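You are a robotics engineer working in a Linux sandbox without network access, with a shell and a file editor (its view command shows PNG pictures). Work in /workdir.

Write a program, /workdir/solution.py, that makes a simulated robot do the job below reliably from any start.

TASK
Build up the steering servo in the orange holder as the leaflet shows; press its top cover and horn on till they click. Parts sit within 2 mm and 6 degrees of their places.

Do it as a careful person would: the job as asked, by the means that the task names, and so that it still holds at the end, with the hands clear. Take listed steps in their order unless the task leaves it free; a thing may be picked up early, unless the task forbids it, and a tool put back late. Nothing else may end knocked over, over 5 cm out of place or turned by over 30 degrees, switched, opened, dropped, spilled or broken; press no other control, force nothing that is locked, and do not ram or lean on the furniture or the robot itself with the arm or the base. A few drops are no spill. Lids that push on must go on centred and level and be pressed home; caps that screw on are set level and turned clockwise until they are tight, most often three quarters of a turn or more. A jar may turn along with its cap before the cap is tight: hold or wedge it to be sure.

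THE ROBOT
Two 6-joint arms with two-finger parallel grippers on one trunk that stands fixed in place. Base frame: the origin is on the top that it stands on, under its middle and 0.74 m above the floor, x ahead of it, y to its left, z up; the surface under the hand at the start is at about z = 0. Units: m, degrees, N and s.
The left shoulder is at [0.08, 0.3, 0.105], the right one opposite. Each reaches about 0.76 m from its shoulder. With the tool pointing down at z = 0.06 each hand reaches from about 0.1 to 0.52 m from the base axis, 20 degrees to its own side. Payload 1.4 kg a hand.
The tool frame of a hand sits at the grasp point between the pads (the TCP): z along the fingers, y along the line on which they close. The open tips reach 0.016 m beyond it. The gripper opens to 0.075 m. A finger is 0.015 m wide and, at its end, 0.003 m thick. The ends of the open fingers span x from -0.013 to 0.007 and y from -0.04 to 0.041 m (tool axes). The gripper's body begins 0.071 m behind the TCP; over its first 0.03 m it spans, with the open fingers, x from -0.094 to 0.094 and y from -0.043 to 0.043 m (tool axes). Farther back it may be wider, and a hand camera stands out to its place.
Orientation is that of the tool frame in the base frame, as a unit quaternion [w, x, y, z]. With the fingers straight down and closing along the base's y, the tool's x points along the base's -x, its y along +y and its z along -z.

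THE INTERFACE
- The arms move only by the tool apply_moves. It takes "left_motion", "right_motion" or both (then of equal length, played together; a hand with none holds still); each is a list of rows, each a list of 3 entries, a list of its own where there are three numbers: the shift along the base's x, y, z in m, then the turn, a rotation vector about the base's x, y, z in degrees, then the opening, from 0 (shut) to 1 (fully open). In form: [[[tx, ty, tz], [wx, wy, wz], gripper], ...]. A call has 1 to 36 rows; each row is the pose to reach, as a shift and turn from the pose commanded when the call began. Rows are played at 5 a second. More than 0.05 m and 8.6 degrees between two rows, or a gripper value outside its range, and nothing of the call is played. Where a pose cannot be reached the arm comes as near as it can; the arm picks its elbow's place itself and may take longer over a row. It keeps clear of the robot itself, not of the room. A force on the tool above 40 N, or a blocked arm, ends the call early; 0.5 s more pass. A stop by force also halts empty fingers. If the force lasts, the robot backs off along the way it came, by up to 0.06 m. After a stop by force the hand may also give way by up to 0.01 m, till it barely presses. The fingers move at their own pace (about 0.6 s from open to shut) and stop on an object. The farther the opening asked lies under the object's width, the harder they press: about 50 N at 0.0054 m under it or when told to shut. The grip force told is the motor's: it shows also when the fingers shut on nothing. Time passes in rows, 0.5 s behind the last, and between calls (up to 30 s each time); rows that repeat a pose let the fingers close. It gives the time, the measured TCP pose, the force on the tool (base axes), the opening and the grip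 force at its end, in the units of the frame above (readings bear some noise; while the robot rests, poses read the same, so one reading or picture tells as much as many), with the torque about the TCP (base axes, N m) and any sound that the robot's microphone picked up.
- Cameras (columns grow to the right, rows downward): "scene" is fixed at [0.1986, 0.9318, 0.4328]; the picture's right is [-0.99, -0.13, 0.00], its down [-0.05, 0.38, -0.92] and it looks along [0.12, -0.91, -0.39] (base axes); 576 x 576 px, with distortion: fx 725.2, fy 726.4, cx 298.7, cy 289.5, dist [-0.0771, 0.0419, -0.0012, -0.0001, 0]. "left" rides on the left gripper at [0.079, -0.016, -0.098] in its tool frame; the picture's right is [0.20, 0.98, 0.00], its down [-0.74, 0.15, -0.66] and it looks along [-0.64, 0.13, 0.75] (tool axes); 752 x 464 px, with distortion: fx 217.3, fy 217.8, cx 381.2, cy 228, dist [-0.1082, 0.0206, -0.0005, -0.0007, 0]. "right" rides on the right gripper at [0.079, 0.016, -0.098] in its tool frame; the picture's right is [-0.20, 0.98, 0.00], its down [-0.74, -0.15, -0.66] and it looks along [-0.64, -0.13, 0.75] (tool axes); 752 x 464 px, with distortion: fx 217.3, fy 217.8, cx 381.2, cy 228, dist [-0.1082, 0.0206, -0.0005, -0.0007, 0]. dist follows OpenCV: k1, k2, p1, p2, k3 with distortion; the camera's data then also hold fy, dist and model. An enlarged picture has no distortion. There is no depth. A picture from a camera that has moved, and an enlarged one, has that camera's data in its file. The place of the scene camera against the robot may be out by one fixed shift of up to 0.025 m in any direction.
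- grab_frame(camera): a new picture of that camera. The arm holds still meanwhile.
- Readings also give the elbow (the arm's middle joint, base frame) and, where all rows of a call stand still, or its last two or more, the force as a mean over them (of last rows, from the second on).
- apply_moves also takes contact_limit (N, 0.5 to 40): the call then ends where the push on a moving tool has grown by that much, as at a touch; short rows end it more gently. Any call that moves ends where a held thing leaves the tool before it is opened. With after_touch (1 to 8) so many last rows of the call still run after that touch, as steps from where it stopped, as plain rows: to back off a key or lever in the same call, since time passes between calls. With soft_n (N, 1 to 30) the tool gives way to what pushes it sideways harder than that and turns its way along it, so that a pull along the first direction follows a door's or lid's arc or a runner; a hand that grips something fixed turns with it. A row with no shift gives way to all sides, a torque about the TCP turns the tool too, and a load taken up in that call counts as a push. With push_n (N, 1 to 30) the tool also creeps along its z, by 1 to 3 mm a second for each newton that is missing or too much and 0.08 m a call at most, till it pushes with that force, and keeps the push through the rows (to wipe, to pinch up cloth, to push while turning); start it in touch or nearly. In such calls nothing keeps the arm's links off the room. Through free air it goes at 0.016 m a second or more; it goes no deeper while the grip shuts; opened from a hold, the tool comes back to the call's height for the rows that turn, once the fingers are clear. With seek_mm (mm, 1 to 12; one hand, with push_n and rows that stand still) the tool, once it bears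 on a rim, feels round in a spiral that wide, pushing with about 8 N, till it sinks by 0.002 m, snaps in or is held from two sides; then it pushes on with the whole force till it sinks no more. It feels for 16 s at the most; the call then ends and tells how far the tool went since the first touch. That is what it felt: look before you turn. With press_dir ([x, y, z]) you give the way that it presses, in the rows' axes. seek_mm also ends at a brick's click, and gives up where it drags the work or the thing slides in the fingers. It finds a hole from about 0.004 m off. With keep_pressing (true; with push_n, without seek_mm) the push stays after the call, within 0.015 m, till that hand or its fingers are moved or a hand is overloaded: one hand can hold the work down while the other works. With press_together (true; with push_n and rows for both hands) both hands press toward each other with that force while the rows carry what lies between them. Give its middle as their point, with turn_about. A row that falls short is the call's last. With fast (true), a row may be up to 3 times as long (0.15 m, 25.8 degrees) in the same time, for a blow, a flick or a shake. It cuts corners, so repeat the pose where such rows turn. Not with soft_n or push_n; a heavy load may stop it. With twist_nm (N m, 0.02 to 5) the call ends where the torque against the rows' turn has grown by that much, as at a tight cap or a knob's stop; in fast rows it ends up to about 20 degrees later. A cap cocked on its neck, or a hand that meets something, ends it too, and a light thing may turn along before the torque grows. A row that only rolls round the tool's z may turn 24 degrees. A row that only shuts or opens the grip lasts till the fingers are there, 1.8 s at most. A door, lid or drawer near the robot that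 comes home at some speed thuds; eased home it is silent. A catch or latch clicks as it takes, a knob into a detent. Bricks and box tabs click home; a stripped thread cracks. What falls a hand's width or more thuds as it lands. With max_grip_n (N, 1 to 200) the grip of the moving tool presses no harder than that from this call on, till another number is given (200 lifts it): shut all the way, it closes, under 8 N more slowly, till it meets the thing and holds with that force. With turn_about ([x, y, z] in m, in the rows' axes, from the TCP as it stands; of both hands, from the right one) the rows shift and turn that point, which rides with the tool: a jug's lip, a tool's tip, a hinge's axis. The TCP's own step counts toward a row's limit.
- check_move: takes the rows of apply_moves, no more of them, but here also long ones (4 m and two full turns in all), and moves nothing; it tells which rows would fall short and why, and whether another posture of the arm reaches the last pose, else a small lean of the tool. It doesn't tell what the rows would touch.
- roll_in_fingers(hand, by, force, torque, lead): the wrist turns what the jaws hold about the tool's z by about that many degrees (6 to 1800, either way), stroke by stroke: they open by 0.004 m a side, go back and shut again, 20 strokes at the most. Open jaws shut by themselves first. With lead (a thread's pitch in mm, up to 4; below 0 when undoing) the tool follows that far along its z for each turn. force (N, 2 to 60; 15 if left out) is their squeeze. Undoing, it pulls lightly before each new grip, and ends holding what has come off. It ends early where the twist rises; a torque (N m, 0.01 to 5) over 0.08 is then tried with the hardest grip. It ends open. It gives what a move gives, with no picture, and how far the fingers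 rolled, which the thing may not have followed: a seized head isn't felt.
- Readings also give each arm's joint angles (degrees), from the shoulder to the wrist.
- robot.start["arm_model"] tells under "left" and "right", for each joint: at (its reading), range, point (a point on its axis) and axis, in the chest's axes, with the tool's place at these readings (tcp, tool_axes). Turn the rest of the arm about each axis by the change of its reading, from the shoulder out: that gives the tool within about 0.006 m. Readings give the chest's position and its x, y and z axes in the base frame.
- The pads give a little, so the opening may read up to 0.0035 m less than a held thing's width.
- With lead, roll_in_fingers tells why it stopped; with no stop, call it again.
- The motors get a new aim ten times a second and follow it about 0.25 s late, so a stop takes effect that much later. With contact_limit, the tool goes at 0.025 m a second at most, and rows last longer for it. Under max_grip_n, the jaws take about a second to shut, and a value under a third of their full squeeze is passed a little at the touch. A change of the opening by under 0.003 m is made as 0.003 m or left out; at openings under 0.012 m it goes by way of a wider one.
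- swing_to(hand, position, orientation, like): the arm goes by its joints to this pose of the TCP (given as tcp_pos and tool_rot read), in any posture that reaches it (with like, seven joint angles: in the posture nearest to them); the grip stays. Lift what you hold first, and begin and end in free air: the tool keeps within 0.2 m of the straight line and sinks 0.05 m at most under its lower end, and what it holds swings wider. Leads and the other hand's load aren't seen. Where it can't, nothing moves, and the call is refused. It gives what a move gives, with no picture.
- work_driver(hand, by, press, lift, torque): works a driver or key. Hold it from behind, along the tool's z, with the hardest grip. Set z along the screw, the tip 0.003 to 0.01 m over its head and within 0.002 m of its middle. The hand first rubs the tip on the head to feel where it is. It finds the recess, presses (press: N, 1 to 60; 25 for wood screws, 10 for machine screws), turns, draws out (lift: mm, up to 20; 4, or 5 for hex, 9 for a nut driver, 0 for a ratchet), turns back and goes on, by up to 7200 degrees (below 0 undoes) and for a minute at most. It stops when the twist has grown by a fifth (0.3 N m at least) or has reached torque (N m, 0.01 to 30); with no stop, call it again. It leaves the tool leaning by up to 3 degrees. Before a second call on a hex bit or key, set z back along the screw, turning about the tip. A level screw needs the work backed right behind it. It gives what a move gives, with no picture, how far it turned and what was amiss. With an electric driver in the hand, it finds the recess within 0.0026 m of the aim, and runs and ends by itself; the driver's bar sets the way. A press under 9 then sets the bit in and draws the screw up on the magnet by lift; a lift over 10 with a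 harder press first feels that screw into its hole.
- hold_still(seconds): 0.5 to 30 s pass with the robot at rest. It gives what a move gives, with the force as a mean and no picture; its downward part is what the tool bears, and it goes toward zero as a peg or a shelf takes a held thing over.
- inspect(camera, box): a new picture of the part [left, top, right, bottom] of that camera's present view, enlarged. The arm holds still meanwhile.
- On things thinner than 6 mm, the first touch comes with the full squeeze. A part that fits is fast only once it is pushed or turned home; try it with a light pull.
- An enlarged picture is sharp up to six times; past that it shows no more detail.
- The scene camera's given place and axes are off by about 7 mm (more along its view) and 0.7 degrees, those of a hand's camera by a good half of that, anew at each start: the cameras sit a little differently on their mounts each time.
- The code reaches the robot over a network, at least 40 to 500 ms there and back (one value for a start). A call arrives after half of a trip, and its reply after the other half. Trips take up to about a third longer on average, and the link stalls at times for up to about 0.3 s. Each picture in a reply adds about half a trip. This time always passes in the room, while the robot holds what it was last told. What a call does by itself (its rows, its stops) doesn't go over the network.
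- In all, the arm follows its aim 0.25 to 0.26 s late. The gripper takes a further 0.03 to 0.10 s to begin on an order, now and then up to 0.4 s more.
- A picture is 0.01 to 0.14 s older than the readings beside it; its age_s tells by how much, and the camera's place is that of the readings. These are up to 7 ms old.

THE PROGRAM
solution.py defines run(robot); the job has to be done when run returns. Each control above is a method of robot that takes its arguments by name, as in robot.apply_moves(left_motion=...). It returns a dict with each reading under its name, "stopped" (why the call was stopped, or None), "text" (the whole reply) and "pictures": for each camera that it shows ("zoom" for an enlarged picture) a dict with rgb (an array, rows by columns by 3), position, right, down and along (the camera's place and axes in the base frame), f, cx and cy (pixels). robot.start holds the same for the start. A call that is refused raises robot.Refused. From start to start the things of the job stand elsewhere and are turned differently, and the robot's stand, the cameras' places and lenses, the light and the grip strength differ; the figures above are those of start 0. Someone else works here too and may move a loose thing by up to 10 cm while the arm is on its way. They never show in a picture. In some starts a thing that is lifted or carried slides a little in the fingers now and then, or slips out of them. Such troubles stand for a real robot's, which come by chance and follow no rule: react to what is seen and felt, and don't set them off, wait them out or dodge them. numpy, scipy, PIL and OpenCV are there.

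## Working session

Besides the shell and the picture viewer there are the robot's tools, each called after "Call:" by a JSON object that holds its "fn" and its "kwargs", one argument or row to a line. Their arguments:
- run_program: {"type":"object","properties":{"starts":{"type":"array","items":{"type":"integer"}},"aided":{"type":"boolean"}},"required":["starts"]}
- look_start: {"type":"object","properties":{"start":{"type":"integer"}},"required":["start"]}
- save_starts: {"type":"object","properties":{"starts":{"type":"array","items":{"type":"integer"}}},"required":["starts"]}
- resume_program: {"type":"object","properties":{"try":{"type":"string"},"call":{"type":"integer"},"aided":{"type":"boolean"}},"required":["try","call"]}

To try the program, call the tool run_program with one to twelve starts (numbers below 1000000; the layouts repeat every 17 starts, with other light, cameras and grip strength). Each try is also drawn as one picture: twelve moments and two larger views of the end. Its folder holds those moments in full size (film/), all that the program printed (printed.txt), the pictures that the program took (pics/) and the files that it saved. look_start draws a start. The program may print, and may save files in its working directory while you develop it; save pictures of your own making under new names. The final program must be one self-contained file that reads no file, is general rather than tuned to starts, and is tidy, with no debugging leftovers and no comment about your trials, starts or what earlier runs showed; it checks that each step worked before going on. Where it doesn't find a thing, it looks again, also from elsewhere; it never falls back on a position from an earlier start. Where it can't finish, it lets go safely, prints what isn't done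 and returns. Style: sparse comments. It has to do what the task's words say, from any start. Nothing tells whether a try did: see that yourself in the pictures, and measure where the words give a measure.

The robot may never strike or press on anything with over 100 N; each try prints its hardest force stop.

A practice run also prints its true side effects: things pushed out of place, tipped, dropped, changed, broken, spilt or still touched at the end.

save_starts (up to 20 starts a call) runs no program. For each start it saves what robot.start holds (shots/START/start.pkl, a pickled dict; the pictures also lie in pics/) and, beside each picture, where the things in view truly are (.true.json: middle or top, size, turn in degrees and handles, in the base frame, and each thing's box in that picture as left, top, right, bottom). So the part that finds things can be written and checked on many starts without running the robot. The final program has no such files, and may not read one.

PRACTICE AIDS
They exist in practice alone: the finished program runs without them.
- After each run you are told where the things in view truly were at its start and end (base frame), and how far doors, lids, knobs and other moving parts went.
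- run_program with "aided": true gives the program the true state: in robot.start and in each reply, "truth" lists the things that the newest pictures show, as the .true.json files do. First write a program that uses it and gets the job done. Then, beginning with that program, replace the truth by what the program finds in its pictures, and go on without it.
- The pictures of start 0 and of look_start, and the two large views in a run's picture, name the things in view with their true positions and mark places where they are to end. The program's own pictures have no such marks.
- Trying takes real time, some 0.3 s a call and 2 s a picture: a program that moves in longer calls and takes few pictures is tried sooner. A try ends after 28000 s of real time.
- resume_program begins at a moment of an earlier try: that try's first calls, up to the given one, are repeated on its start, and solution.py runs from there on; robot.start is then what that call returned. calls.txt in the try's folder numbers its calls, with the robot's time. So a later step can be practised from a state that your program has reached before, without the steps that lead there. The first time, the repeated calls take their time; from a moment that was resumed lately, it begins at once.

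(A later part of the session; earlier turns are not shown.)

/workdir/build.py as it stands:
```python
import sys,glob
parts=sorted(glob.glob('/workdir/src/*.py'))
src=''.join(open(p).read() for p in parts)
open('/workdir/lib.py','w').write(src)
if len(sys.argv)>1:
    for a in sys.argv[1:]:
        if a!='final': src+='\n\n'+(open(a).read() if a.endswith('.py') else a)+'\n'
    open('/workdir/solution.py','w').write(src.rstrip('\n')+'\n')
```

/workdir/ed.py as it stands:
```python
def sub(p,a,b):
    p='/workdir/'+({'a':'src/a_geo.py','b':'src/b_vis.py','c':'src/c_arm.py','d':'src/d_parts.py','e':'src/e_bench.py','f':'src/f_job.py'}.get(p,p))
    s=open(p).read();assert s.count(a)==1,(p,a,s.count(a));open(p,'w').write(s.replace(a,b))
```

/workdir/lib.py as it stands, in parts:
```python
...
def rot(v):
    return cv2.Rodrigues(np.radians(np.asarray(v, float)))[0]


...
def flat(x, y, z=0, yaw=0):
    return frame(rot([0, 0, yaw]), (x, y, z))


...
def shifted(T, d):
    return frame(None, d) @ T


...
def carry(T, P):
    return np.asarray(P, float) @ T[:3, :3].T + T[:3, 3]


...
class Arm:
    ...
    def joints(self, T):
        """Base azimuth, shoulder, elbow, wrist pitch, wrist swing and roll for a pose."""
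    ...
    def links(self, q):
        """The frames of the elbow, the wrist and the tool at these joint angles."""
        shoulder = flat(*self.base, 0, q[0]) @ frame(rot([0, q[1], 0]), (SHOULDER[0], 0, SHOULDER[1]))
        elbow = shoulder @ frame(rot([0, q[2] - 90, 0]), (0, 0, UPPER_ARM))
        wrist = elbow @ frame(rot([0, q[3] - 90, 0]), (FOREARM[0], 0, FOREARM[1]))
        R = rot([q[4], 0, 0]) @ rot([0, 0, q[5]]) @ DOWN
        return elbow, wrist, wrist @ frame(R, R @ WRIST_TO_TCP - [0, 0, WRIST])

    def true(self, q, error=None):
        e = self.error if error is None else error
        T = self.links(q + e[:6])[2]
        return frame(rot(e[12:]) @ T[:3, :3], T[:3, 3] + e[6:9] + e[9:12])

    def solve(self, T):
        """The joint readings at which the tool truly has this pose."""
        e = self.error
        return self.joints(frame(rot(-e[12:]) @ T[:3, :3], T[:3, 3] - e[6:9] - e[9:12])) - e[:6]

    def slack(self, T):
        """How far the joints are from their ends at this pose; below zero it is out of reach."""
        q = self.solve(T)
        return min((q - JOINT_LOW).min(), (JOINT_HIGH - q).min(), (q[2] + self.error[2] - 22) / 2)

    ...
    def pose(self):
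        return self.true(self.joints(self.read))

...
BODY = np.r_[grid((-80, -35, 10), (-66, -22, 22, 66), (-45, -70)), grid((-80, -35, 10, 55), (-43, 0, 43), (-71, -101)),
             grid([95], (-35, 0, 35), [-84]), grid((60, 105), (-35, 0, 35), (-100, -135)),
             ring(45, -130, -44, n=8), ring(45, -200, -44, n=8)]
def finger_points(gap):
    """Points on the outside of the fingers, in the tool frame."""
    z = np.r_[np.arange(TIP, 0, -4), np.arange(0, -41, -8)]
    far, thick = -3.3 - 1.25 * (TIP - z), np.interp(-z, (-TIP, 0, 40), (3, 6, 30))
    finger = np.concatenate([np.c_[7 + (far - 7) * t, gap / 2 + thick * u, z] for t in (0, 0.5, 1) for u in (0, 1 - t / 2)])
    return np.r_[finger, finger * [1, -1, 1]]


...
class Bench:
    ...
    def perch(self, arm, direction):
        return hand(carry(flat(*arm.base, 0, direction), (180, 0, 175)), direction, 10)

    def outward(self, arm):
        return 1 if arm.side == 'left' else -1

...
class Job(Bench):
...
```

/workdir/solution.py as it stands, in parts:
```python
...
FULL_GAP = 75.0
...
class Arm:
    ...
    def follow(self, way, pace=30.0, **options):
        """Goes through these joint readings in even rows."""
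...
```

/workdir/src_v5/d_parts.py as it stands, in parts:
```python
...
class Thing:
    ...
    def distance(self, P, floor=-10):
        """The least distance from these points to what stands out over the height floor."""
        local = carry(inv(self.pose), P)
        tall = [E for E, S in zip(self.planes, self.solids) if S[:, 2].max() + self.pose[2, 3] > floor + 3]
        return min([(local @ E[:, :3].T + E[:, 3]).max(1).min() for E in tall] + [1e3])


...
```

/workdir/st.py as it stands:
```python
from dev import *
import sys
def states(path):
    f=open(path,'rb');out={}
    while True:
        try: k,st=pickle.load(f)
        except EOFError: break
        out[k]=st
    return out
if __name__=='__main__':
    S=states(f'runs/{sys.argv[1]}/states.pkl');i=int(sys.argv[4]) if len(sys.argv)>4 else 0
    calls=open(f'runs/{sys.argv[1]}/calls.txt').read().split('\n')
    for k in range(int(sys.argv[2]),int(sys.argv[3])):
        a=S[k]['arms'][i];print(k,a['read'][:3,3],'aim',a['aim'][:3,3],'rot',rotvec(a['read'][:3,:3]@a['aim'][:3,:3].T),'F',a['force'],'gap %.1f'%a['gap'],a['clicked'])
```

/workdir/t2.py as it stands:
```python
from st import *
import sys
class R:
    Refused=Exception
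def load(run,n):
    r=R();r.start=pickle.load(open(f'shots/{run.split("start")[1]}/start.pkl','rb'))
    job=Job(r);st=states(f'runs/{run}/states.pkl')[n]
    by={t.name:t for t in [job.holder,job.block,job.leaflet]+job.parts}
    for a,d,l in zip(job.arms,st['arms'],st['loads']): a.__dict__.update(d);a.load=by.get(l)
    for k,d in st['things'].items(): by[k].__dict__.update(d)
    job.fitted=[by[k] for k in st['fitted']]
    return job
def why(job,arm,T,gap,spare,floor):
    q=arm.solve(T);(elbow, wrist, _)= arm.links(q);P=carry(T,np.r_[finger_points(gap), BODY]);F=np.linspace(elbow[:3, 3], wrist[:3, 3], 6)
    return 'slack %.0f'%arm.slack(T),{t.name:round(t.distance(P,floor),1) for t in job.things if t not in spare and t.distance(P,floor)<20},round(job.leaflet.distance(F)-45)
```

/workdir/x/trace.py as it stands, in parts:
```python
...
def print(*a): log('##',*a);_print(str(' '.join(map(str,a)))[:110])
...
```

View /workdir/pics/tight.png

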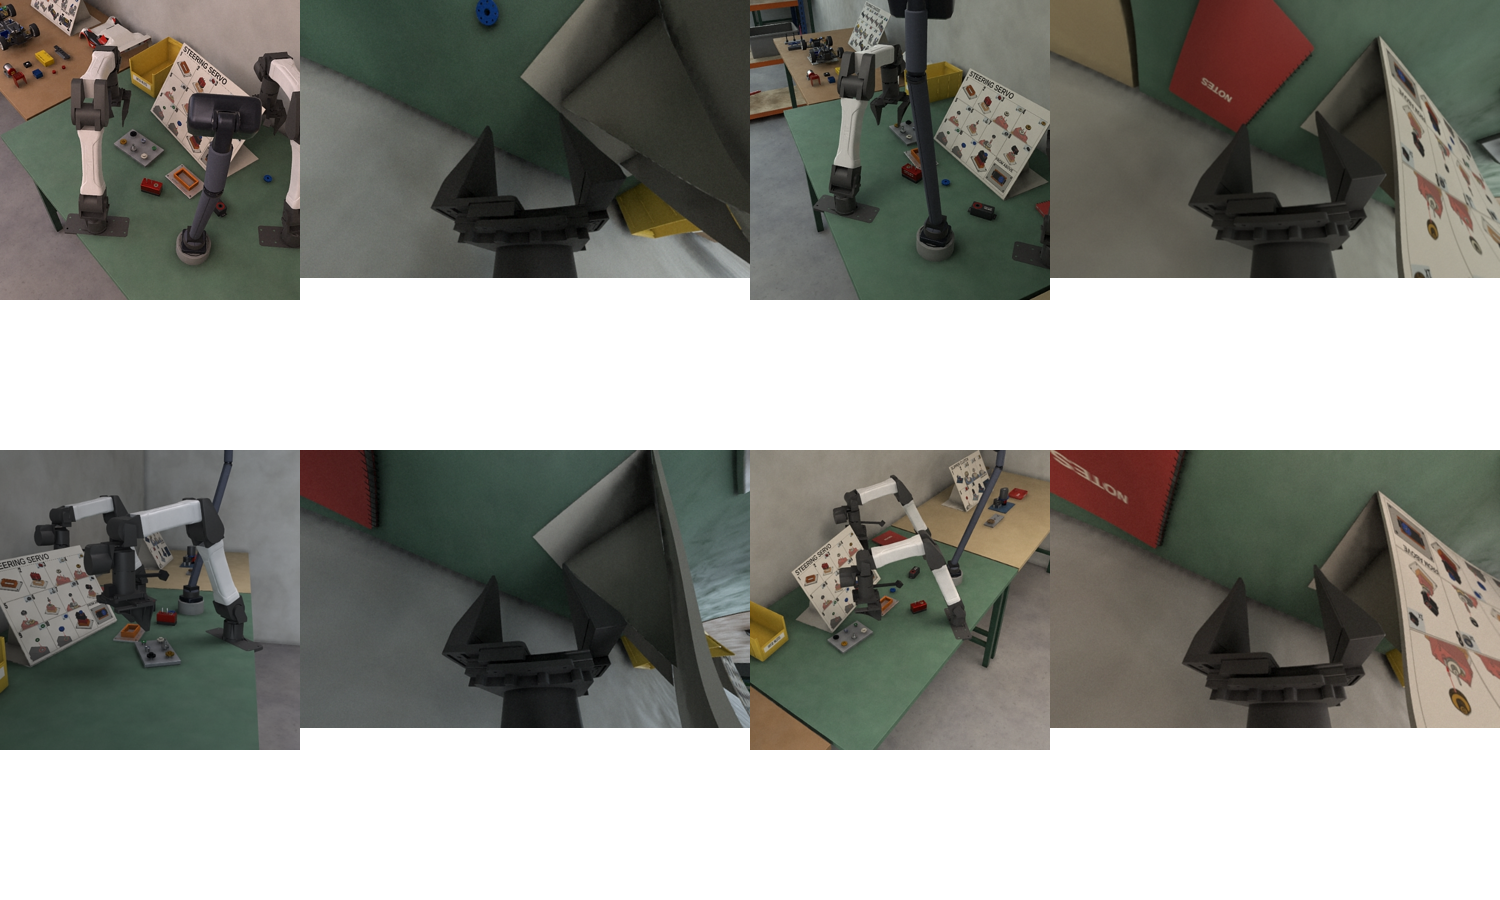

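```bash
cd /workdir && cat > s2.py <<'EOF'
from t2 import *
import json
def way(job,arm,kind):
    q=arm.joints(arm.read);o=job.outward(arm)
    if kind=='straight': return [q,arm.solve(job.perch(arm,q[0]))]
    if kind=='swing':
        p=q.copy();p[0]+=12*o*(abs(q[0])<30);return [q,p,arm.solve(job.perch(arm,p[0]))]
    a,b=kind;r=norm(arm.pose[:2,3]-arm.base)
    p=arm.solve(shifted(arm.pose,rot([0,0,q[0]])@[-a*max(r-200,0),b*o,0]));return [q,p,arm.solve(job.perch(arm,p[0]))]
def load(s):
    r=R();r.start=pickle.load(open(f'shots/{s}/start.pkl','rb'));job=Job(r)
    for c in ('scene','left','right'):
        j=json.load(open(f'shots/{s}/pics/000_{c}.true.json'));j=j if isinstance(j,list) else j.get('things',j)
        for t in j:
            if t['name']=='leaflet': lf=t
    job.leaflet.pose=flat(*np.array(lf['centre'][:2])*1e3,0,lf['yaw']);job.fixtures=[job.leaflet]
    return job
for s in range(17):
    job=load(s)
    print(s,[ (a.side[0],np.round(a.pose[:3,3]).tolist(),np.round(a.joints(a.read)).tolist(), round(min(a.slack(a.true(q)) for q in way(job,a,(0.5,55))))) for a in job.arms])
for s in (4,5,6,14,16,1,15):
    job=load(s);arm=job.arms[1]
    for kind in ['swing',(0.3,55),(0.4,55),(0.5,55),(0.6,55),(0.8,55),(0.5,45),(0.6,60)]:
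        w=way(job,arm,kind);qs=np.concatenate([np.linspace(a,b,9)[k>0:] for k,(a,b) in enumerate(zip(w,w[1:]))])
        P=np.r_[finger_points(75),BODY];n=np.array([.707,-.707,0])
        print(s,str(kind).ljust(9),[int(job.leaflet.distance(carry(arm.true(q),P))) for q in qs],int(max((carry(arm.true(q),BODY)@n).max() for q in qs)))
EOF
python3 s2.py; grep -n "def make_leaflet" -A22 src/d_parts.py
```

```text
0 [('l', [398.0, 297.0, 110.0], [-0.0, 26.0, 77.0, 79.0, -0.0, 0.0], 7), ('r', [306.0, -298.0, 126.0], [0.0, 5.0, 99.0, 77.0, 0.0, -0.0], 7)]
1 [('l', [398.0, 297.0, 113.0], [-0.0, 26.0, 76.0, 79.0, -0.0, 0.0], 7), ('r', [310.0, -298.0, 184.0], [1.0, -21.0, 111.0, 61.0, 0.0, 0.0], 7)]
2 [('l', [396.0, 297.0, 114.0], [-0.0, 26.0, 76.0, 80.0, -0.0, 0.0], 7), ('r', [398.0, -297.0, 121.0], [0.0, 26.0, 73.0, 82.0, 0.0, -0.0], 6)]
3 [('l', [398.0, 297.0, 124.0], [-0.0, 26.0, 73.0, 82.0, -0.0, 0.0], 6), ('r', [305.0, -298.0, 127.0], [0.0, 5.0, 99.0, 77.0, 0.0, -1.0], 7)]
4 [('l', [395.0, 297.0, 115.0], [-0.0, 26.0, 76.0, 80.0, -0.0, 0.0], 7), ('r', [388.0, -220.0, 121.0], [12.0, 26.0, 74.0, 82.0, 0.0, -12.0], 6)]
5 [('l', [397.0, 297.0, 125.0], [-0.0, 26.0, 73.0, 82.0, -0.0, 0.0], 6), ('r', [306.0, -300.0, 126.0], [0.0, 5.0, 99.0, 77.0, -0.0, -0.0], 7)]
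6 [('l', [204.0, 622.0, 117.0], [60.0, 22.0, 80.0, 77.0, 0.0, -59.0], 7), ('r', [308.0, -297.0, 124.0], [0.0, 5.0, 100.0, 76.0, 0.0, -0.0], 7)]
7 [('l', [396.0, 297.0, 119.0], [-0.0, 26.0, 74.0, 82.0, -0.0, 0.0], 6), ('r', [306.0, -297.0, 126.0], [0.0, 5.0, 99.0, 77.0, 0.0, -1.0], 7)]
8 [('l', [398.0, 297.0, 102.0], [-0.0, 26.0, 79.0, 77.0, -0.0, 0.0], 7), ('r', [398.0, -297.0, 121.0], [0.0, 27.0, 73.0, 82.0, 0.0, -0.0], 6)]
9 [('l', [188.0, 628.0, 113.0], [62.0, 21.0, 82.0, 76.0, 0.0, -62.0], 7), ('r', [388.0, -221.0, 122.0], [12.0, 26.0, 74.0, 82.0, 0.0, -12.0], 6)]
10 [('l', [396.0, 297.0, 113.0], [-0.0, 26.0, 76.0, 80.0, -0.0, 0.0], 7), ('r', [389.0, -220.0, 120.0], [12.0, 26.0, 74.0, 82.0, 0.0, -13.0], 6)]
11 [('l', [397.0, 297.0, 119.0], [-0.0, 26.0, 74.0, 81.0, -0.0, 0.0], 7), ('r', [306.0, -297.0, 126.0], [0.0, 5.0, 99.0, 77.0, 0.0, -1.0], 7)]
12 [('l', [397.0, 296.0, 107.0], [-0.0, 26.0, 77.0, 78.0, -0.0, 0.0], 7), ('r', [309.0, -297.0, 181.0], [0.0, -21.0, 110.0, 61.0, 0.0, -0.0], 7)]
13 [('l', [188.0, 628.0, 118.0], [62.0, 21.0, 81.0, 77.0, 0.0, -62.0], 7), ('r', [307.0, -297.0, 126.0], [0.0, 5.0, 99.0, 77.0, 0.0, -0.0], 7)]
14 [('l', [396.0, 297.0, 121.0], [-0.0, 26.0, 74.0, 82.0, -0.0, 0.0], 6), ('r', [390.0, -221.0, 127.0], [12.0, 26.0, 73.0, 83.0, -0.0, -12.0], 5)]
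15 [('l', [398.0, 297.0, 112.0], [-0.0, 26.0, 76.0, 79.0, -0.0, 0.0], 7), ('r', [308.0, -297.0, 182.0], [1.0, -21.0, 110.0, 62.0, -0.0, -1.0], 7)]
16 [('l', [398.0, 297.0, 113.0], [-0.0, 26.0, 76.0, 79.0, -0.0, 0.0], 7), ('r', [388.0, -221.0, 121.0], [12.0, 26.0, 74.0, 82.0, 0.0, -12.0], 6)]
4 swing     [-5, 0, 7, 14, 22, 29, 37, 45, 53, 64, 76, 88, 100, 113, 126, 139, 152] 591
4 (0.3, 55) [-5, 2, 10, 19, 27, 36, 44, 53, 61, 71, 81, 91, 101, 112, 122, 133, 144] 558
4 (0.4, 55) [-5, 3, 13, 23, 33, 42, 52, 62, 71, 80, 89, 98, 107, 116, 126, 135, 145] 550
4 (0.5, 55) [-5, 5, 16, 27, 38, 49, 60, 71, 82, 89, 97, 105, 113, 121, 129, 137, 146] 543
4 (0.6, 55) [-5, 6, 19, 31, 43, 56, 68, 80, 92, 98, 105, 111, 118, 125, 132, 140, 147] 539
4 (0.8, 55) [-5, 9, 24, 39, 54, 69, 84, 98, 112, 117, 121, 125, 130, 135, 139, 145, 150] 536
4 (0.5, 45) [-5, 4, 14, 24, 35, 45, 55, 65, 75, 83, 91, 99, 107, 115, 124, 132, 141] 537
4 (0.6, 60) [-5, 6, 19, 32, 45, 58, 70, 83, 95, 102, 108, 115, 121, 128, 135, 142, 149] 542
5 swing     [-10, -4, 2, 9, 15, 21, 27, 33, 39, 33, 31, 35, 40, 45, 50, 55, 60] 564
5 (0.3, 55) [-10, -7, -3, 0, 3, 6, 12, 18, 24, 28, 32, 36, 40, 44, 48, 52, 57] 561
5 (0.4, 55) [-10, -7, -4, 0, 2, 8, 14, 21, 28, 31, 34, 38, 41, 45, 49, 53, 57] 558
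5 (0.5, 55) [-10, -7, -4, -1, 3, 9, 16, 24, 31, 34, 37, 40, 43, 47, 50, 54, 58] 555
5 (0.6, 55) [-10, -8, -5, -2, 4, 11, 19, 26, 34, 36, 39, 42, 45, 48, 51, 55, 59] 552
5 (0.8, 55) [-10, -8, -6, 0, 8, 16, 24, 32, 40, 42, 44, 46, 49, 51, 54, 57, 60] 545
5 (0.5, 45) [-10, -8, -6, -4, 0, 5, 11, 17, 23, 26, 30, 33, 36, 40, 44, 48, 52] 548
5 (0.6, 60) [-10, -7, -4, -1, 6, 14, 22, 29, 37, 40, 43, 46, 48, 52, 55, 58, 62] 555
6 swing     [0, 5, 10, 16, 21, 27, 33, 39, 45, 50, 55, 60, 65, 71, 76, 82, 87] 564
6 (0.3, 55) [0, 6, 12, 18, 24, 30, 37, 43, 49, 53, 57, 61, 66, 70, 75, 80, 85] 560
6 (0.4, 55) [0, 7, 13, 20, 26, 33, 39, 46, 53, 56, 60, 64, 68, 72, 76, 81, 85] 557
6 (0.5, 55) [0, 7, 14, 21, 28, 35, 42, 49, 56, 59, 63, 66, 70, 73, 77, 82, 86] 554
6 (0.6, 55) [0, 8, 15, 22, 30, 37, 45, 52, 59, 62, 65, 68, 72, 75, 79, 83, 87] 550
6 (0.8, 55) [0, 9, 17, 25, 33, 42, 50, 58, 66, 68, 71, 73, 76, 78, 81, 85, 88] 543
6 (0.5, 45) [0, 6, 12, 18, 25, 31, 37, 43, 49, 52, 56, 59, 63, 67, 71, 75, 80] 546
6 (0.6, 60) [0, 8, 16, 24, 31, 39, 47, 55, 63, 66, 69, 72, 75, 78, 82, 86, 90] 554
14 swing     [-18, -17, -14, -5, 3, 11, 20, 29, 38, 30, 35, 41, 43, 46, 46, 66, 85] 591
14 (0.3, 55) [-18, -11, -4, 2, 9, 15, 20, 24, 28, 22, 31, 33, 26, 37, 52, 67, 82] 558
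14 (0.4, 55) [-18, -9, -1, 5, 9, 13, 17, 20, 23, 29, 35, 30, 28, 42, 55, 69, 82] 551
14 (0.5, 55) [-18, -8, 0, 4, 8, 11, 14, 19, 29, 36, 33, 28, 35, 47, 59, 71, 82] 544
14 (0.6, 55) [-18, -6, 0, 3, 7, 9, 17, 30, 37, 33, 30, 32, 42, 52, 62, 73, 83] 540
14 (0.8, 55) [-18, -4, 0, 2, 7, 22, 29, 29, 30, 36, 43, 49, 56, 62, 70, 77, 84] 536
14 (0.5, 45) [-18, -8, -2, 0, 3, 5, 7, 15, 26, 28, 24, 21, 33, 45, 56, 69, 81] 538
14 (0.6, 60) [-18, -6, 1, 5, 9, 13, 19, 31, 40, 38, 34, 34, 43, 53, 63, 74, 84] 542
16 swing     [-25, -16, -7, -2, 0, 7, 15, 22, 29, 29, 23, 15, 29, 24, 35, 26, 44] 591
16 (0.3, 55) [-25, -20, -16, -11, -7, -3, 0, 3, 6, 12, 18, 11, 20, 21, 13, 25, 39] 558
16 (0.4, 55) [-25, -21, -17, -13, -9, -6, -3, 2, 11, 20, 15, 14, 24, 20, 15, 27, 40] 550
16 (0.5, 55) [-25, -21, -17, -14, -11, -8, 2, 13, 19, 16, 11, 22, 25, 19, 18, 29, 41] 543
16 (0.6, 55) [-25, -21, -18, -15, -12, 0, 12, 15, 15, 12, 21, 25, 23, 17, 22, 31, 41] 539
16 (0.8, 55) [-25, -22, -19, -15, 0, 7, 8, 13, 25, 28, 25, 22, 19, 22, 29, 36, 43] 536
16 (0.5, 45) [-25, -22, -20, -18, -16, -10, 0, 9, 11, 7, 8, 18, 17, 10, 15, 26, 38] 537
16 (0.6, 60) [-25, -21, -17, -13, -11, 0, 13, 18, 20, 15, 23, 28, 27, 21, 23, 33, 43] 542
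1 swing     [26, 26, 25, 25, 24, 25, 25, 25, 24, 26, 29, 32, 35, 38, 41, 44, 47] 538
1 (0.3, 55) [26, 27, 28, 29, 31, 32, 34, 38, 39, 37, 39, 42, 45, 49, 52, 56, 61] 538
1 (0.4, 55) [26, 28, 29, 30, 32, 34, 36, 41, 42, 40, 41, 44, 47, 51, 54, 58, 62] 534
1 (0.5, 55) [26, 28, 29, 31, 34, 36, 39, 45, 46, 43, 44, 47, 50, 53, 56, 60, 63] 531
1 (0.6, 55) [26, 28, 30, 33, 35, 38, 41, 48, 49, 45, 47, 50, 52, 55, 58, 62, 65] 527
1 (0.8, 55) [26, 29, 32, 36, 39, 43, 46, 54, 55, 51, 53, 55, 57, 60, 62, 65, 68] 520
1 (0.5, 45) [26, 28, 31, 32, 34, 36, 39, 42, 44, 47, 46, 44, 41, 44, 47, 50, 53] 524
1 (0.6, 60) [26, 28, 31, 33, 37, 40, 43, 47, 46, 49, 51, 54, 57, 60, 63, 66, 70] 531
15 swing     [24, 23, 22, 22, 21, 21, 21, 21, 20, 22, 25, 28, 31, 34, 37, 40, 43] 537
15 (0.3, 55) [24, 24, 25, 26, 27, 29, 30, 34, 35, 33, 34, 37, 41, 44, 48, 52, 56] 538
15 (0.4, 55) [24, 25, 26, 27, 28, 30, 32, 37, 38, 36, 37, 40, 43, 46, 50, 54, 57] 534
15 (0.5, 55) [24, 25, 26, 28, 30, 32, 34, 40, 41, 38, 40, 43, 45, 49, 52, 55, 59] 531
15 (0.6, 55) [24, 26, 27, 29, 31, 34, 36, 43, 44, 41, 43, 45, 48, 51, 54, 57, 60] 528
15 (0.8, 55) [24, 26, 28, 32, 35, 38, 41, 49, 50, 47, 48, 50, 53, 55, 58, 60, 63] 521
15 (0.5, 45) [24, 25, 28, 29, 30, 32, 35, 38, 40, 42, 42, 40, 38, 40, 43, 46, 49] 524
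15 (0.6, 60) [24, 25, 27, 29, 33, 36, 39, 42, 42, 44, 47, 49, 52, 55, 58, 62, 65] 531
101:def make_leaflet():
102-    def face(xs, heights):
103-        return np.array([(x, -93 + 151 * h, 265 * h) for x in xs for h in heights])
104-
105-    along = range(-200, 201, 25)
106-    paint = [(face(along, (0.025, 0.05)), 'pale'), (face((-203, -70, 70, 203), np.linspace(0.05, 0.95, 7)), 'pale'),
107-             (face(along[::2], (0.04, 0.1, 0.2, 0.35)), 'other'),
108-             (grid(along, (-104, -116), [0]), 'mat'), (grid((-240, -222, 222, 240), (-95, -75), [0]), 'mat')]
109-    return Thing('leaflet', [], [np.r_[face((-210, 210), (0, 1)), grid((-210, 210), [100], [0])]], paint)
110-
111-
112-def make_mast():
113-    mast = Thing('mast', [], [drum(55, 0, 45), np.r_[ring(45, 45), ring(25, 150)], drum(25, 0, 900)])
114-    mast.pose = np.eye(4)
115-    return mast
116-
117-
118-def make_pedestal(base):
119-    pedestal = Thing('pedestal', [], [box(60, 120, 0, 32), drum(56, 0, 172)])
120-    pedestal.pose = flat(*base)
121-    return pedestal
122-
123-
```

```bash
cd /workdir && python3 - <<'EOF'
from ed import sub
sub('e','''    def survey(self):
        """Finds everything. The hands swing outward before they draw in, as one may stand close behind the leaflet."""
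        for arm in self.arms:
            arm.grip, q = FULL_GAP, arm.joints(arm.read)
            q[0] += 12 * self.outward(arm) * (abs(q[0]) < 30)
            arm.follow([q, arm.solve(self.perch(arm, q[0]))])
        seen = []
''','''    def draw_in(self, arm):
        """Takes a hand outward and back to its perch, as it may stand close behind the leaflet with a wall just ahead."""
        direction, reach = arm.joints(arm.read)[0], norm(arm.pose[:2, 3] - arm.base)
        step = [-0.7 * max(reach - 200, 0), 55 * self.outward(arm) * (abs(direction) < 30), 0]
        arm.grip, q = FULL_GAP, arm.solve(shifted(arm.pose, rot([0, 0, direction]) @ step))
        arm.follow([q, arm.solve(self.perch(arm, q[0]))])

    def survey(self):
        """Finds the holder, the block, the leaflet and the parts that lie loose."""
        while self.unmoved:
            self.draw_in(self.unmoved.pop(0))
        seen = []
''')
sub('e','''        self.case, self.fitted = self.parts[0], []
''','''        self.case, self.fitted, self.unmoved = self.parts[0], [], list(self.arms)
''')
EOF
python3 build.py final && cp solution.py final_v4.py && python3 -m pyflakes solution.py; wc -l solution.py; cat > s3.py <<'EOF'
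from t2 import *
exec(open('s2.py').read().split("for s in range(17)")[0].split("import json")[1].replace("def way","import json\ndef way"))
for s in range(17):
    job=load(s)
    line=str(s)
    for arm in job.arms:
        rec=[]
        arm.play=lambda poses,**k: rec.extend(poses)
        job.draw_in(arm)
        n=np.array([1,0,0]) if s in(2,8) else np.array([.707,-.707,0])
        P=np.r_[finger_points(75),BODY]
        rec=[arm.read]+rec
        line+=f' | {arm.side[0]} rows {len(rec)-1} slack {min(arm.slack(T) for T in rec):.0f} wall {max((carry(T,BODY)@n).max() for T in rec):.0f} leaf {[int(job.leaflet.distance(carry(T,P))) for T in rec] if arm.side=="right" else ""} az {arm.joints(rec[-1])[0]:.0f}'
    print(line)
EOF
python3 s3.py
```

```text
1602 solution.py
0 | l rows 8 slack 7 wall 175 leaf  az 10 | r rows 6 slack 7 wall 548 leaf [80, 102, 123, 144, 150, 156, 164] az -12
1 | l rows 8 slack 7 wall 176 leaf  az 10 | r rows 7 slack 7 wall 524 leaf [26, 34, 43, 52, 50, 55, 60, 67] az -17
2 | l rows 8 slack 7 wall 491 leaf  az 10 | r rows 8 slack 6 wall 492 leaf [100, 123, 145, 168, 190, 212, 234, 256, 278] az -10
3 | l rows 8 slack 6 wall 175 leaf  az 10 | r rows 6 slack 7 wall 548 leaf [11, 31, 51, 70, 78, 87, 97] az -11
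4 | l rows 8 slack 7 wall 174 leaf  az 10 | r rows 8 slack 6 wall 537 leaf [-5, 21, 49, 76, 102, 113, 124, 136, 148] az 1
5 | l rows 7 slack 6 wall 175 leaf  az 10 | r rows 6 slack 7 wall 549 leaf [-10, -3, 16, 37, 43, 51, 59] az -12
6 | l rows 13 slack 7 wall -145 leaf  az 60 | r rows 6 slack 7 wall 547 leaf [0, 21, 42, 63, 70, 78, 87] az -11
7 | l rows 8 slack 6 wall 174 leaf  az 10 | r rows 6 slack 7 wall 547 leaf [60, 81, 103, 123, 127, 132, 138] az -11
8 | l rows 8 slack 7 wall 490 leaf  az 10 | r rows 8 slack 6 wall 493 leaf [207, 226, 244, 258, 271, 271, 269, 265, 261] az -10
9 | l rows 13 slack 7 wall -152 leaf  az 62 | r rows 7 slack 6 wall 537 leaf [80, 108, 136, 164, 190, 207, 224, 243] az 1
10 | l rows 8 slack 7 wall 175 leaf  az 10 | r rows 8 slack 6 wall 537 leaf [58, 85, 111, 136, 160, 168, 176, 184, 193] az 1
11 | l rows 8 slack 7 wall 175 leaf  az 10 | r rows 6 slack 7 wall 548 leaf [22, 43, 64, 84, 91, 99, 108] az -11
12 | l rows 8 slack 7 wall 175 leaf  az 10 | r rows 7 slack 7 wall 525 leaf [28, 35, 44, 53, 51, 56, 62, 68] az -17
13 | l rows 13 slack 7 wall -152 leaf  az 62 | r rows 6 slack 7 wall 547 leaf [43, 63, 83, 103, 111, 120, 131] az -12
14 | l rows 8 slack 6 wall 175 leaf  az 10 | r rows 7 slack 5 wall 538 leaf [-18, 0, 6, 27, 33, 38, 60, 83] az 1
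15 | l rows 8 slack 7 wall 176 leaf  az 10 | r rows 7 slack 7 wall 525 leaf [24, 30, 39, 47, 46, 50, 56, 62] az -17
16 | l rows 8 slack 7 wall 176 leaf  az 10 | r rows 7 slack 6 wall 537 leaf [-25, -19, -6, 11, 16, 26, 20, 42] az 1
python3.13: No module named pyflakes
```

```bash
cd /workdir && cat > s4.py <<'EOF'
from t2 import *
exec(open('s2.py').read().split("for s in range(17)")[0].split("import json")[1].replace("def way","import json\ndef way"))
job=load(16);arm=job.arms[1];n=np.array([.707,-.707,0])
for d in (-25,-15,10,35):
    T=job.perch(arm,d);q=arm.solve(T)
    print(d,(carry(T,BODY)@n).max(),arm.links(q)[1][:3,3]@n+45)
EOF
python3 s4.py
```

```text
-25 512.7479888537673 470.004659365571
-15 504.6875820248913 456.6284269004521
10 452.3634700632606 403.5265787269963
35 362.94007688265356 330.90902134835625
```

Call:
{"fn": "run_program", "kwargs": {
  "starts": [118,135,116,133,107,124,106,111,95,105]
}}

```text
start 118: the program ran to its end; ended at 433 s after 360 calls; force stops 0; side effects: none; picture: runs/048_start118/film.png
truly, at the start (base frame, m): servo case middle [0.203, 0.141, 0.03], turned 75.0 degrees; servo gear middle [0.331, 0.178, 0.024], turned -127.0 degrees; servo gear middle [0.394, 0.261, 0.025], turned -127.0 degrees; servo gear middle [0.435, 0.229, 0.025], turned -127.0 degrees; output gear middle [0.362, 0.219, 0.034], turned -127.0 degrees; ball bearing middle [0.404, 0.188, 0.023], turned -127.0 degrees; dust seal middle [0.372, 0.147, 0.022], turned -127.0 degrees; servo top cover middle [0.153, -0.072, 0.015], turned -144.0 degrees; servo horn middle [0.274, -0.25, 0.006], turned 157.0 degrees; peg block middle [0.383, 0.204, 0.013], turned -127.0 degrees; leaflet middle [0.472, -0.025, 0.133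], turned -143.0 degrees; notebook middle [0.12, -0.509, 0.007], turned -143.0 degrees; parts bin middle [0.792, 0.148, 0.063], turned -131.0 degrees
truly, at the end (base frame, m): servo case middle [0.248, 0.028, 0.036], turned -135.0 degrees; servo gear middle [0.249, 0.029, 0.048], turned 123.0 degrees; output gear middle [0.237, 0.017, 0.071], turned 113.0 degrees; servo top cover middle [0.248, 0.028, 0.059], turned -135.0 degrees; servo horn middle [0.237, 0.017, 0.082], turned 0.0 degrees; peg block middle [0.383, 0.204, 0.013], turned -128.0 degrees; notebook middle [0.12, -0.509, 0.007], turned -143.0 degrees; leaflet middle [0.472, -0.025, 0.133], turned -143.0 degrees
The servo is built.

start 135: the program ran to its end; ended at 542 s after 356 calls; force stops 0; side effects: none; picture: runs/048_start135/film.png
truly, at the start (base frame, m): servo case middle [0.203, 0.141, 0.03], turned 75.0 degrees; servo gear middle [0.331, 0.178, 0.024], turned -127.0 degrees; servo gear middle [0.394, 0.261, 0.025], turned -127.0 degrees; servo gear middle [0.435, 0.229, 0.025], turned -127.0 degrees; output gear middle [0.362, 0.219, 0.034], turned -127.0 degrees; ball bearing middle [0.404, 0.188, 0.023], turned -127.0 degrees; dust seal middle [0.372, 0.147, 0.022], turned -127.0 degrees; servo top cover middle [0.153, -0.072, 0.015], turned -144.0 degrees; servo horn middle [0.274, -0.25, 0.006], turned 157.0 degrees; peg block middle [0.383, 0.204, 0.013], turned -127.0 degrees; leaflet middle [0.472, -0.025, 0.133], turned -143.0 degrees; notebook middle [0.12, -0.509, 0.007], turned -143.0 degrees; parts bin middle [0.792, 0.148, 0.063], turned -131.0 degrees
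truly, at the end (base frame, m): servo case middle [0.248, 0.029, 0.036], turned -135.0 degrees; servo gear middle [0.249, 0.029, 0.048], turned 124.0 degrees; output gear middle [0.236, 0.017, 0.071], turned 112.0 degrees; servo top cover middle [0.248, 0.029, 0.059], turned -135.0 degrees; servo horn middle [0.236, 0.017, 0.082], turned 1.0 degrees; peg block middle [0.383, 0.204, 0.013], turned -127.0 degrees; notebook middle [0.12, -0.509, 0.007], turned -143.0 degrees; leaflet middle [0.472, -0.025, 0.133], turned -143.0 degrees
The servo is built.

start 116: the program ran to its end; ended at 475 s after 383 calls; force stops 0; side effects: none; picture: runs/048_start116/film.png
truly, at the start (base frame, m): servo case middle [0.16, 0.072, 0.03], turned -50.0 degrees; servo gear middle [0.288, 0.232, 0.024], turned -109.0 degrees; servo gear middle [0.322, 0.331, 0.025], turned -109.0 degrees; servo gear middle [0.372, 0.314, 0.025], turned -109.0 degrees; output gear middle [0.305, 0.281, 0.034], turned -109.0 degrees; ball bearing middle [0.355, 0.264, 0.023], turned -109.0 degrees; dust seal middle [0.338, 0.215, 0.022], turned -109.0 degrees; servo top cover middle [0.115, -0.106, 0.015], turned -124.0 degrees; servo horn middle [0.084, -0.009, 0.006], turned 39.0 degrees; peg block middle [0.33, 0.273, 0.013], turned -109.0 degrees; leaflet middle [0.527, -0.02, 0.133], turned -149.0 degrees; notebook middle [0.191, -0.438, 0.007], turned -143.0 degrees
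truly, at the end (base frame, m): servo case middle [0.318, 0.099, 0.036], turned -135.0 degrees; output gear middle [0.307, 0.087, 0.071], turned 123.0 degrees; dust seal middle [0.307, 0.087, 0.075], turned 101.0 degrees; servo top cover middle [0.318, 0.099, 0.059], turned -135.0 degrees; servo horn middle [0.307, 0.087, 0.082], turned 135.0 degrees; notebook middle [0.191, -0.438, 0.007], turned -143.0 degrees; peg block middle [0.33, 0.273, 0.013], turned -109.0 degrees
The servo is built.

start 133: the program ran to its end; ended at 581 s after 369 calls; force stops 0; side effects: none; picture: runs/048_start133/film.png
truly, at the start (base frame, m): servo case middle [0.16, 0.072, 0.03], turned -50.0 degrees; servo gear middle [0.288, 0.232, 0.024], turned -109.0 degrees; servo gear middle [0.322, 0.331, 0.025], turned -109.0 degrees; servo gear middle [0.372, 0.314, 0.025], turned -109.0 degrees; output gear middle [0.305, 0.281, 0.034], turned -109.0 degrees; ball bearing middle [0.355, 0.264, 0.023], turned -109.0 degrees; dust seal middle [0.338, 0.215, 0.022], turned -109.0 degrees; servo top cover middle [0.115, -0.106, 0.015], turned -124.0 degrees; servo horn middle [0.084, -0.009, 0.006], turned 39.0 degrees; peg block middle [0.33, 0.273, 0.013], turned -109.0 degrees; leaflet middle [0.527, -0.02, 0.133], turned -149.0 degrees; notebook middle [0.191, -0.438, 0.007], turned -143.0 degrees
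truly, at the end (base frame, m): servo case middle [0.318, 0.099, 0.036], turned -135.0 degrees; output gear middle [0.307, 0.087, 0.071], turned 123.0 degrees; dust seal middle [0.307, 0.087, 0.075], turned 105.0 degrees; servo top cover middle [0.318, 0.099, 0.059], turned -135.0 degrees; servo horn middle [0.307, 0.087, 0.082], turned 91.0 degrees; notebook middle [0.191, -0.438, 0.007], turned -143.0 degrees; peg block middle [0.33, 0.273, 0.013], turned -109.0 degrees
The servo is built.

start 107: the program ran to its end; ended at 517 s after 368 calls; force stops 0; side effects: none; picture: runs/048_start107/film.png
truly, at the start (base frame, m): servo case middle [0.271, 0.162, 0.03], turned -113.0 degrees; servo gear middle [0.487, 0.25, 0.024], turned -132.0 degrees; servo gear middle [0.557, 0.327, 0.025], turned -132.0 degrees; servo gear middle [0.595, 0.292, 0.025], turned -132.0 degrees; output gear middle [0.522, 0.289, 0.034], turned -132.0 degrees; ball bearing middle [0.56, 0.254, 0.023], turned -132.0 degrees; dust seal middle [0.525, 0.215, 0.022], turned -132.0 degrees; servo top cover middle [0.171, -0.094, 0.015], turned 84.0 degrees; servo horn middle [0.275, 0.046, 0.006], turned 101.0 degrees; notebook middle [0.262, -0.368, 0.007], turned -143.0 degrees; peg block middle [0.541, 0.271, 0.013], turned -132.0 degrees; leaflet middle [0.465, -0.055, 0.133], turned -132.0 degrees
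truly, at the end (base frame, m): servo case middle [0.389, 0.169, 0.036], turned -135.0 degrees; servo gear middle [0.389, 0.17, 0.048], turned 158.0 degrees; servo gear middle [0.378, 0.158, 0.053], turned 90.0 degrees; servo gear middle [0.39, 0.17, 0.058], turned -86.0 degrees; output gear middle [0.377, 0.158, 0.071], turned -11.0 degrees; ball bearing middle [0.377, 0.158, 0.067], turned -81.0 degrees; dust seal middle [0.377, 0.158, 0.075], turned -1.0 degrees; servo top cover middle [0.389, 0.169, 0.059], turned -136.0 degrees; servo horn middle [0.377, 0.158, 0.082], turned 44.0 degrees; notebook middle [0.262, -0.368, 0.007], turned -143.0 degrees; peg block middle [0.541, 0.271, 0.013], turned -132.0 degrees; leaflet middle [0.465, -0.055, 0.133], turned -132.0 degrees
The servo is built.

start 124: the program ran to its end; ended at 530 s after 346 calls; force stops 0; side effects: none; picture: runs/048_start124/film.png
truly, at the start (base frame, m): servo case middle [0.271, 0.162, 0.03], turned -113.0 degrees; servo gear middle [0.487, 0.25, 0.024], turned -132.0 degrees; servo gear middle [0.557, 0.327, 0.025], turned -132.0 degrees; servo gear middle [0.595, 0.292, 0.025], turned -132.0 degrees; output gear middle [0.522, 0.289, 0.034], turned -132.0 degrees; ball bearing middle [0.56, 0.254, 0.023], turned -132.0 degrees; dust seal middle [0.525, 0.215, 0.022], turned -132.0 degrees; servo top cover middle [0.171, -0.094, 0.015], turned 84.0 degrees; servo horn middle [0.275, 0.046, 0.006], turned 101.0 degrees; notebook middle [0.262, -0.368, 0.007], turned -143.0 degrees; peg block middle [0.541, 0.271, 0.013], turned -132.0 degrees; leaflet middle [0.465, -0.055, 0.133], turned -132.0 degrees
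truly, at the end (base frame, m): servo case middle [0.389, 0.17, 0.036], turned -135.0 degrees; servo gear middle [0.39, 0.17, 0.048], turned 163.0 degrees; servo gear middle [0.378, 0.158, 0.053], turned 106.0 degrees; servo gear middle [0.39, 0.171, 0.058], turned -85.0 degrees; output gear middle [0.378, 0.158, 0.071], turned -10.0 degrees; ball bearing middle [0.378, 0.158, 0.067], turned -80.0 degrees; dust seal middle [0.378, 0.158, 0.075], turned 1.0 degrees; servo top cover middle [0.389, 0.17, 0.059], turned -135.0 degrees; servo horn middle [0.378, 0.158, 0.082], turned -45.0 degrees; notebook middle [0.262, -0.368, 0.007], turned -143.0 degrees; peg block middle [0.541, 0.271, 0.013], turned -132.0 degrees; leaflet middle [0.465, -0.055, 0.133], turned -132.0 degrees
The servo is built.

start 106: the program ran to its end; ended at 520 s after 407 calls; force stops 0; side effects: none; picture: runs/048_start106/film.png
truly, at the start (base frame, m): servo case middle [0.207, 0.192, 0.03], turned 15.0 degrees; servo gear middle [0.458, 0.299, 0.024], turned -144.0 degrees; servo gear middle [0.542, 0.36, 0.025], turned -144.0 degrees; servo gear middle [0.573, 0.318, 0.025], turned -144.0 degrees; output gear middle [0.5, 0.33, 0.034], turned -144.0 degrees; ball bearing middle [0.531, 0.288, 0.023], turned -144.0 degrees; dust seal middle [0.489, 0.257, 0.022], turned -144.0 degrees; servo top cover middle [0.172, -0.079, 0.015], turned 51.0 degrees; servo horn middle [0.298, 0.036, 0.006], turned 21.0 degrees; peg block middle [0.515, 0.309, 0.013], turned -144.0 degrees; notebook middle [0.226, -0.403, 0.007], turned -143.0 degrees; leaflet middle [0.543, 0.045, 0.133], turned -126.0 degrees
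truly, at the end (base frame, m): servo case middle [0.353, 0.134, 0.036], turned -135.0 degrees; servo gear middle [0.354, 0.134, 0.048], turned 140.0 degrees; servo gear middle [0.342, 0.122, 0.053], turned 88.0 degrees; servo gear middle [0.354, 0.135, 0.058], turned 93.0 degrees; output gear middle [0.342, 0.122, 0.071], turned 136.0 degrees; ball bearing middle [0.342, 0.122, 0.067], turned -100.0 degrees; dust seal middle [0.342, 0.122, 0.075], turned 180.0 degrees; servo top cover middle [0.353, 0.134, 0.059], turned -135.0 degrees; servo horn middle [0.342, 0.122, 0.082], turned 90.0 degrees; notebook middle [0.226, -0.403, 0.007], turned -143.0 degrees; peg block middle [0.515, 0.309, 0.013], turned -144.0 degrees; leaflet middle [0.543, 0.045, 0.133], turned -126.0 degrees
the top cover is not where it was
The servo is built.

start 111: the program ran to its end; ended at 264 s after 211 calls; force stops 0; side effects: none; picture: runs/048_start111/film.png
truly, at the start (base frame, m): servo case middle [0.201, 0.176, 0.03], turned -179.0 degrees; servo gear middle [0.502, 0.33, 0.024], turned -154.0 degrees; servo gear middle [0.596, 0.375, 0.025], turned -154.0 degrees; servo gear middle [0.618, 0.328, 0.025], turned -154.0 degrees; output gear middle [0.549, 0.352, 0.034], turned -154.0 degrees; ball bearing middle [0.571, 0.305, 0.023], turned -154.0 degrees; dust seal middle [0.525, 0.283, 0.022], turned -154.0 degrees; servo top cover middle [0.254, -0.1, 0.015], turned 72.0 degrees; servo horn middle [0.35, 0.073, 0.006], turned 66.0 degrees; notebook middle [0.262, -0.368, 0.007], turned -143.0 degrees; leaflet middle [0.635, 0.088, 0.133], turned -132.0 degrees
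truly, at the end (base frame, m): servo case middle [0.389, 0.17, 0.036], turned -135.0 degrees; servo gear middle [0.39, 0.171, 0.048], turned -23.0 degrees; servo gear middle [0.378, 0.158, 0.053], turned -103.0 degrees; servo gear middle [0.618, 0.328, 0.025], turned -154.0 degrees; output gear middle [0.549, 0.352, 0.034], turned -154.0 degrees; ball bearing middle [0.571, 0.305, 0.023], turned -154.0 degrees; dust seal middle [0.524, 0.283, 0.022], turned -154.0 degrees; servo top cover middle [0.254, -0.1, 0.015], turned 72.0 degrees; servo horn middle [0.35, 0.073, 0.006], turned 66.0 degrees; notebook middle [0.262, -0.368, 0.007], turned -143.0 degrees; peg block middle [0.56, 0.329, 0.013], turned -154.0 degrees
the peg block is not where it was
the peg block is not where it was
the peg block is not where it was
the peg block is not where it was
the peg block is not where it was
the peg block is not where it was
the peg block is not where it was
the peg block is not where it was
the peg block is not where it was
the peg block is not where it was
the peg block is not where it was
the peg block is not where it was
the peg block is not where it was
Not done: black gear, output gear, ball bearing, top cover, dust seal, horn

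start 95: the program ran to its end; ended at 479 s after 401 calls; force stops 0; side effects: none; picture: runs/048_start95/film.png
truly, at the start (base frame, m): servo case middle [0.241, 0.071, 0.03], turned -163.0 degrees; servo gear middle [0.339, 0.37, 0.024], turned -155.0 degrees; servo gear middle [0.434, 0.413, 0.025], turned -155.0 degrees; servo gear middle [0.456, 0.366, 0.025], turned -155.0 degrees; output gear middle [0.387, 0.392, 0.034], turned -155.0 degrees; ball bearing middle [0.408, 0.344, 0.023], turned -155.0 degrees; dust seal middle [0.361, 0.323, 0.022], turned -155.0 degrees; servo top cover middle [0.311, -0.068, 0.015], turned -10.0 degrees; servo horn middle [0.139, 0.055, 0.006], turned -147.0 degrees; peg block middle [0.398, 0.368, 0.013], turned -155.0 degrees; notebook middle [0.262, -0.368, 0.007], turned -143.0 degrees; leaflet middle [0.596, 0.083, 0.133], turned -115.0 degrees
truly, at the end (base frame, m): servo case middle [0.389, 0.17, 0.036], turned -135.0 degrees; servo gear middle [0.378, 0.159, 0.053], turned 52.0 degrees; servo gear middle [0.39, 0.171, 0.058], turned -123.0 degrees; output gear middle [0.378, 0.158, 0.071], turned 7.0 degrees; ball bearing middle [0.378, 0.159, 0.067], turned 16.0 degrees; dust seal middle [0.378, 0.159, 0.075], turned 43.0 degrees; servo top cover middle [0.389, 0.17, 0.059], turned -135.0 degrees; servo horn middle [0.378, 0.158, 0.082], turned 180.0 degrees; notebook middle [0.262, -0.368, 0.007], turned -143.0 degrees; peg block middle [0.398, 0.368, 0.013], turned -155.0 degrees
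The servo is built.

start 105: the program ran to its end; ended at 497 s after 345 calls; force stops 0; side effects: none; picture: runs/048_start105/film.png
truly, at the start (base frame, m): servo case middle [0.303, -0.019, 0.03], turned 35.0 degrees; servo gear middle [0.424, 0.221, 0.024], turned -130.0 degrees; servo gear middle [0.49, 0.301, 0.025], turned -130.0 degrees; servo gear middle [0.531, 0.268, 0.025], turned -130.0 degrees; output gear middle [0.457, 0.261, 0.034], turned -130.0 degrees; ball bearing middle [0.497, 0.228, 0.023], turned -130.0 degrees; dust seal middle [0.464, 0.188, 0.022], turned -130.0 degrees; servo top cover middle [0.18, 0.179, 0.015], turned 107.0 degrees; servo horn middle [0.185, -0.043, 0.006], turned -156.0 degrees; peg block middle [0.477, 0.245, 0.013], turned -130.0 degrees; notebook middle [0.191, -0.438, 0.007], turned -143.0 degrees; leaflet middle [0.521, -0.047, 0.133], turned -140.0 degrees
truly, at the end (base frame, m): servo case middle [0.318, 0.099, 0.036], turned -135.0 degrees; servo gear middle [0.319, 0.1, 0.048], turned 153.0 degrees; servo gear middle [0.307, 0.088, 0.053], turned 35.0 degrees; servo gear middle [0.319, 0.1, 0.058], turned -13.0 degrees; output gear middle [0.306, 0.088, 0.071], turned 86.0 degrees; ball bearing middle [0.306, 0.088, 0.067], turned 30.0 degrees; dust seal middle [0.307, 0.088, 0.075], turned 115.0 degrees; servo top cover middle [0.318, 0.099, 0.059], turned -135.0 degrees; servo horn middle [0.306, 0.088, 0.082], turned 90.0 degrees; notebook middle [0.191, -0.438, 0.007], turned -143.0 degrees; peg block middle [0.477, 0.245, 0.013], turned -130.0 degrees; leaflet middle [0.521, -0.047, 0.133], turned -140.0 degrees
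The servo is built.
```

```bash
cd /workdir; ls runs/048_start111 runs/048_start111/pics | head -30; ls runs/048_start111/pics | tail -30; tail -90 runs/048_start111/calls.txt | tr '\n' ';'
```

```text
runs/048_start111:
calls.txt
film
film.png
pics
printed.txt
solution.py

runs/048_start111/pics:
000_left.json
000_left.png
000_right.json
000_right.png
000_scene.json
000_scene.png
006_zoom.json
006_zoom.png
008_left.json
008_left.png
009_zoom.json
009_zoom.png
011_zoom.json
011_zoom.png
012_left.json
012_left.png
013_zoom.json
013_zoom.png
016_left.json
016_left.png
018_left.json
216_left.json
216_left.png
217_zoom.json
217_zoom.png
219_left.json
219_left.png
221_left.json
221_left.png
222_zoom.json
222_zoom.png
224_left.json
224_left.png
226_left.json
226_left.png
227_zoom.json
227_zoom.png
229_left.json
229_left.png
232_left.json
232_left.png
233_zoom.json
233_zoom.png
235_left.json
235_left.png
237_left.json
237_left.png
238_zoom.json
238_zoom.png
240_left.json
240_left.png
122 171.5 s inspect;123 173.4 s apply_moves;124 173.7 s inspect;125 175.4 s apply_moves;126 175.7 s inspect;127 177.0 s apply_moves;128 177.2 s inspect;129 178.4 s apply_moves;130 178.7 s inspect;131 181.2 s apply_moves;132 182.9 s apply_moves;133 184.4 s apply_moves;134 189.2 s apply_moves;135 189.5 s inspect;136 190.0 s inspect;137 190.3 s inspect;138 193.1 s apply_moves;139 193.3 s inspect;140 195.8 s apply_moves;141 196.0 s inspect;142 198.3 s apply_moves;143 198.5 s inspect;144 200.4 s apply_moves;145 200.6 s inspect;146 202.5 s apply_moves;147 202.7 s inspect;148 204.0 s apply_moves;149 205.5 s apply_moves;150 207.2 s apply_moves;151 207.5 s inspect;152 208.0 s inspect;153 209.8 s apply_moves;154 213.2 s apply_moves;155 213.4 s grab_frame;156 215.0 s apply_moves;157 215.2 s grab_frame;158 215.7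 s inspect;159 217.5 s apply_moves;160 217.8 s grab_frame;161 219.3 s apply_moves;162 219.6 s grab_frame;163 220.0 s inspect;164 221.9 s apply_moves;165 222.2 s grab_frame;166 223.8 s apply_moves;167 224.0 s grab_frame;168 224.4 s inspect;169 226.2 s apply_moves;170 226.4 s grab_frame;171 227.9 s apply_moves;172 228.2 s grab_frame;173 228.6 s inspect;174 230.3 s apply_moves;175 230.6 s grab_frame;176 232.2 s apply_moves;177 232.4 s grab_frame;178 232.8 s inspect;179 234.6 s apply_moves;180 234.9 s grab_frame;181 236.4 s apply_moves;182 236.7 s grab_frame;183 237.1 s inspect;184 238.9 s apply_moves;185 239.1 s grab_frame;186 240.7 s apply_moves;187 240.9 s grab_frame;188 241.2 s inspect;189 243.0 s apply_moves;190 243.2 s grab_frame;191 244.7 s apply_moves;192 245.0 s grab_frame;193 245.3 s inspect;194 247.1 s apply_moves;195 247.4 s grab_frame;196 248.9 s apply_moves;197 249.2 s grab_frame;198 249.6 s inspect;199 251.3 s apply_moves;200 251.7 s grab_frame;201 253.2 s apply_moves;202 253.4 s grab_frame;203 253.8 s inspect;204 255.6 s apply_moves;205 255.8 s grab_frame;206 257.4 s apply_moves;207 257.7 s grab_frame;208 258.1 s inspect;209 259.9 s apply_moves;210 260.1 s grab_frame;211 264.0 s apply_moves;
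```

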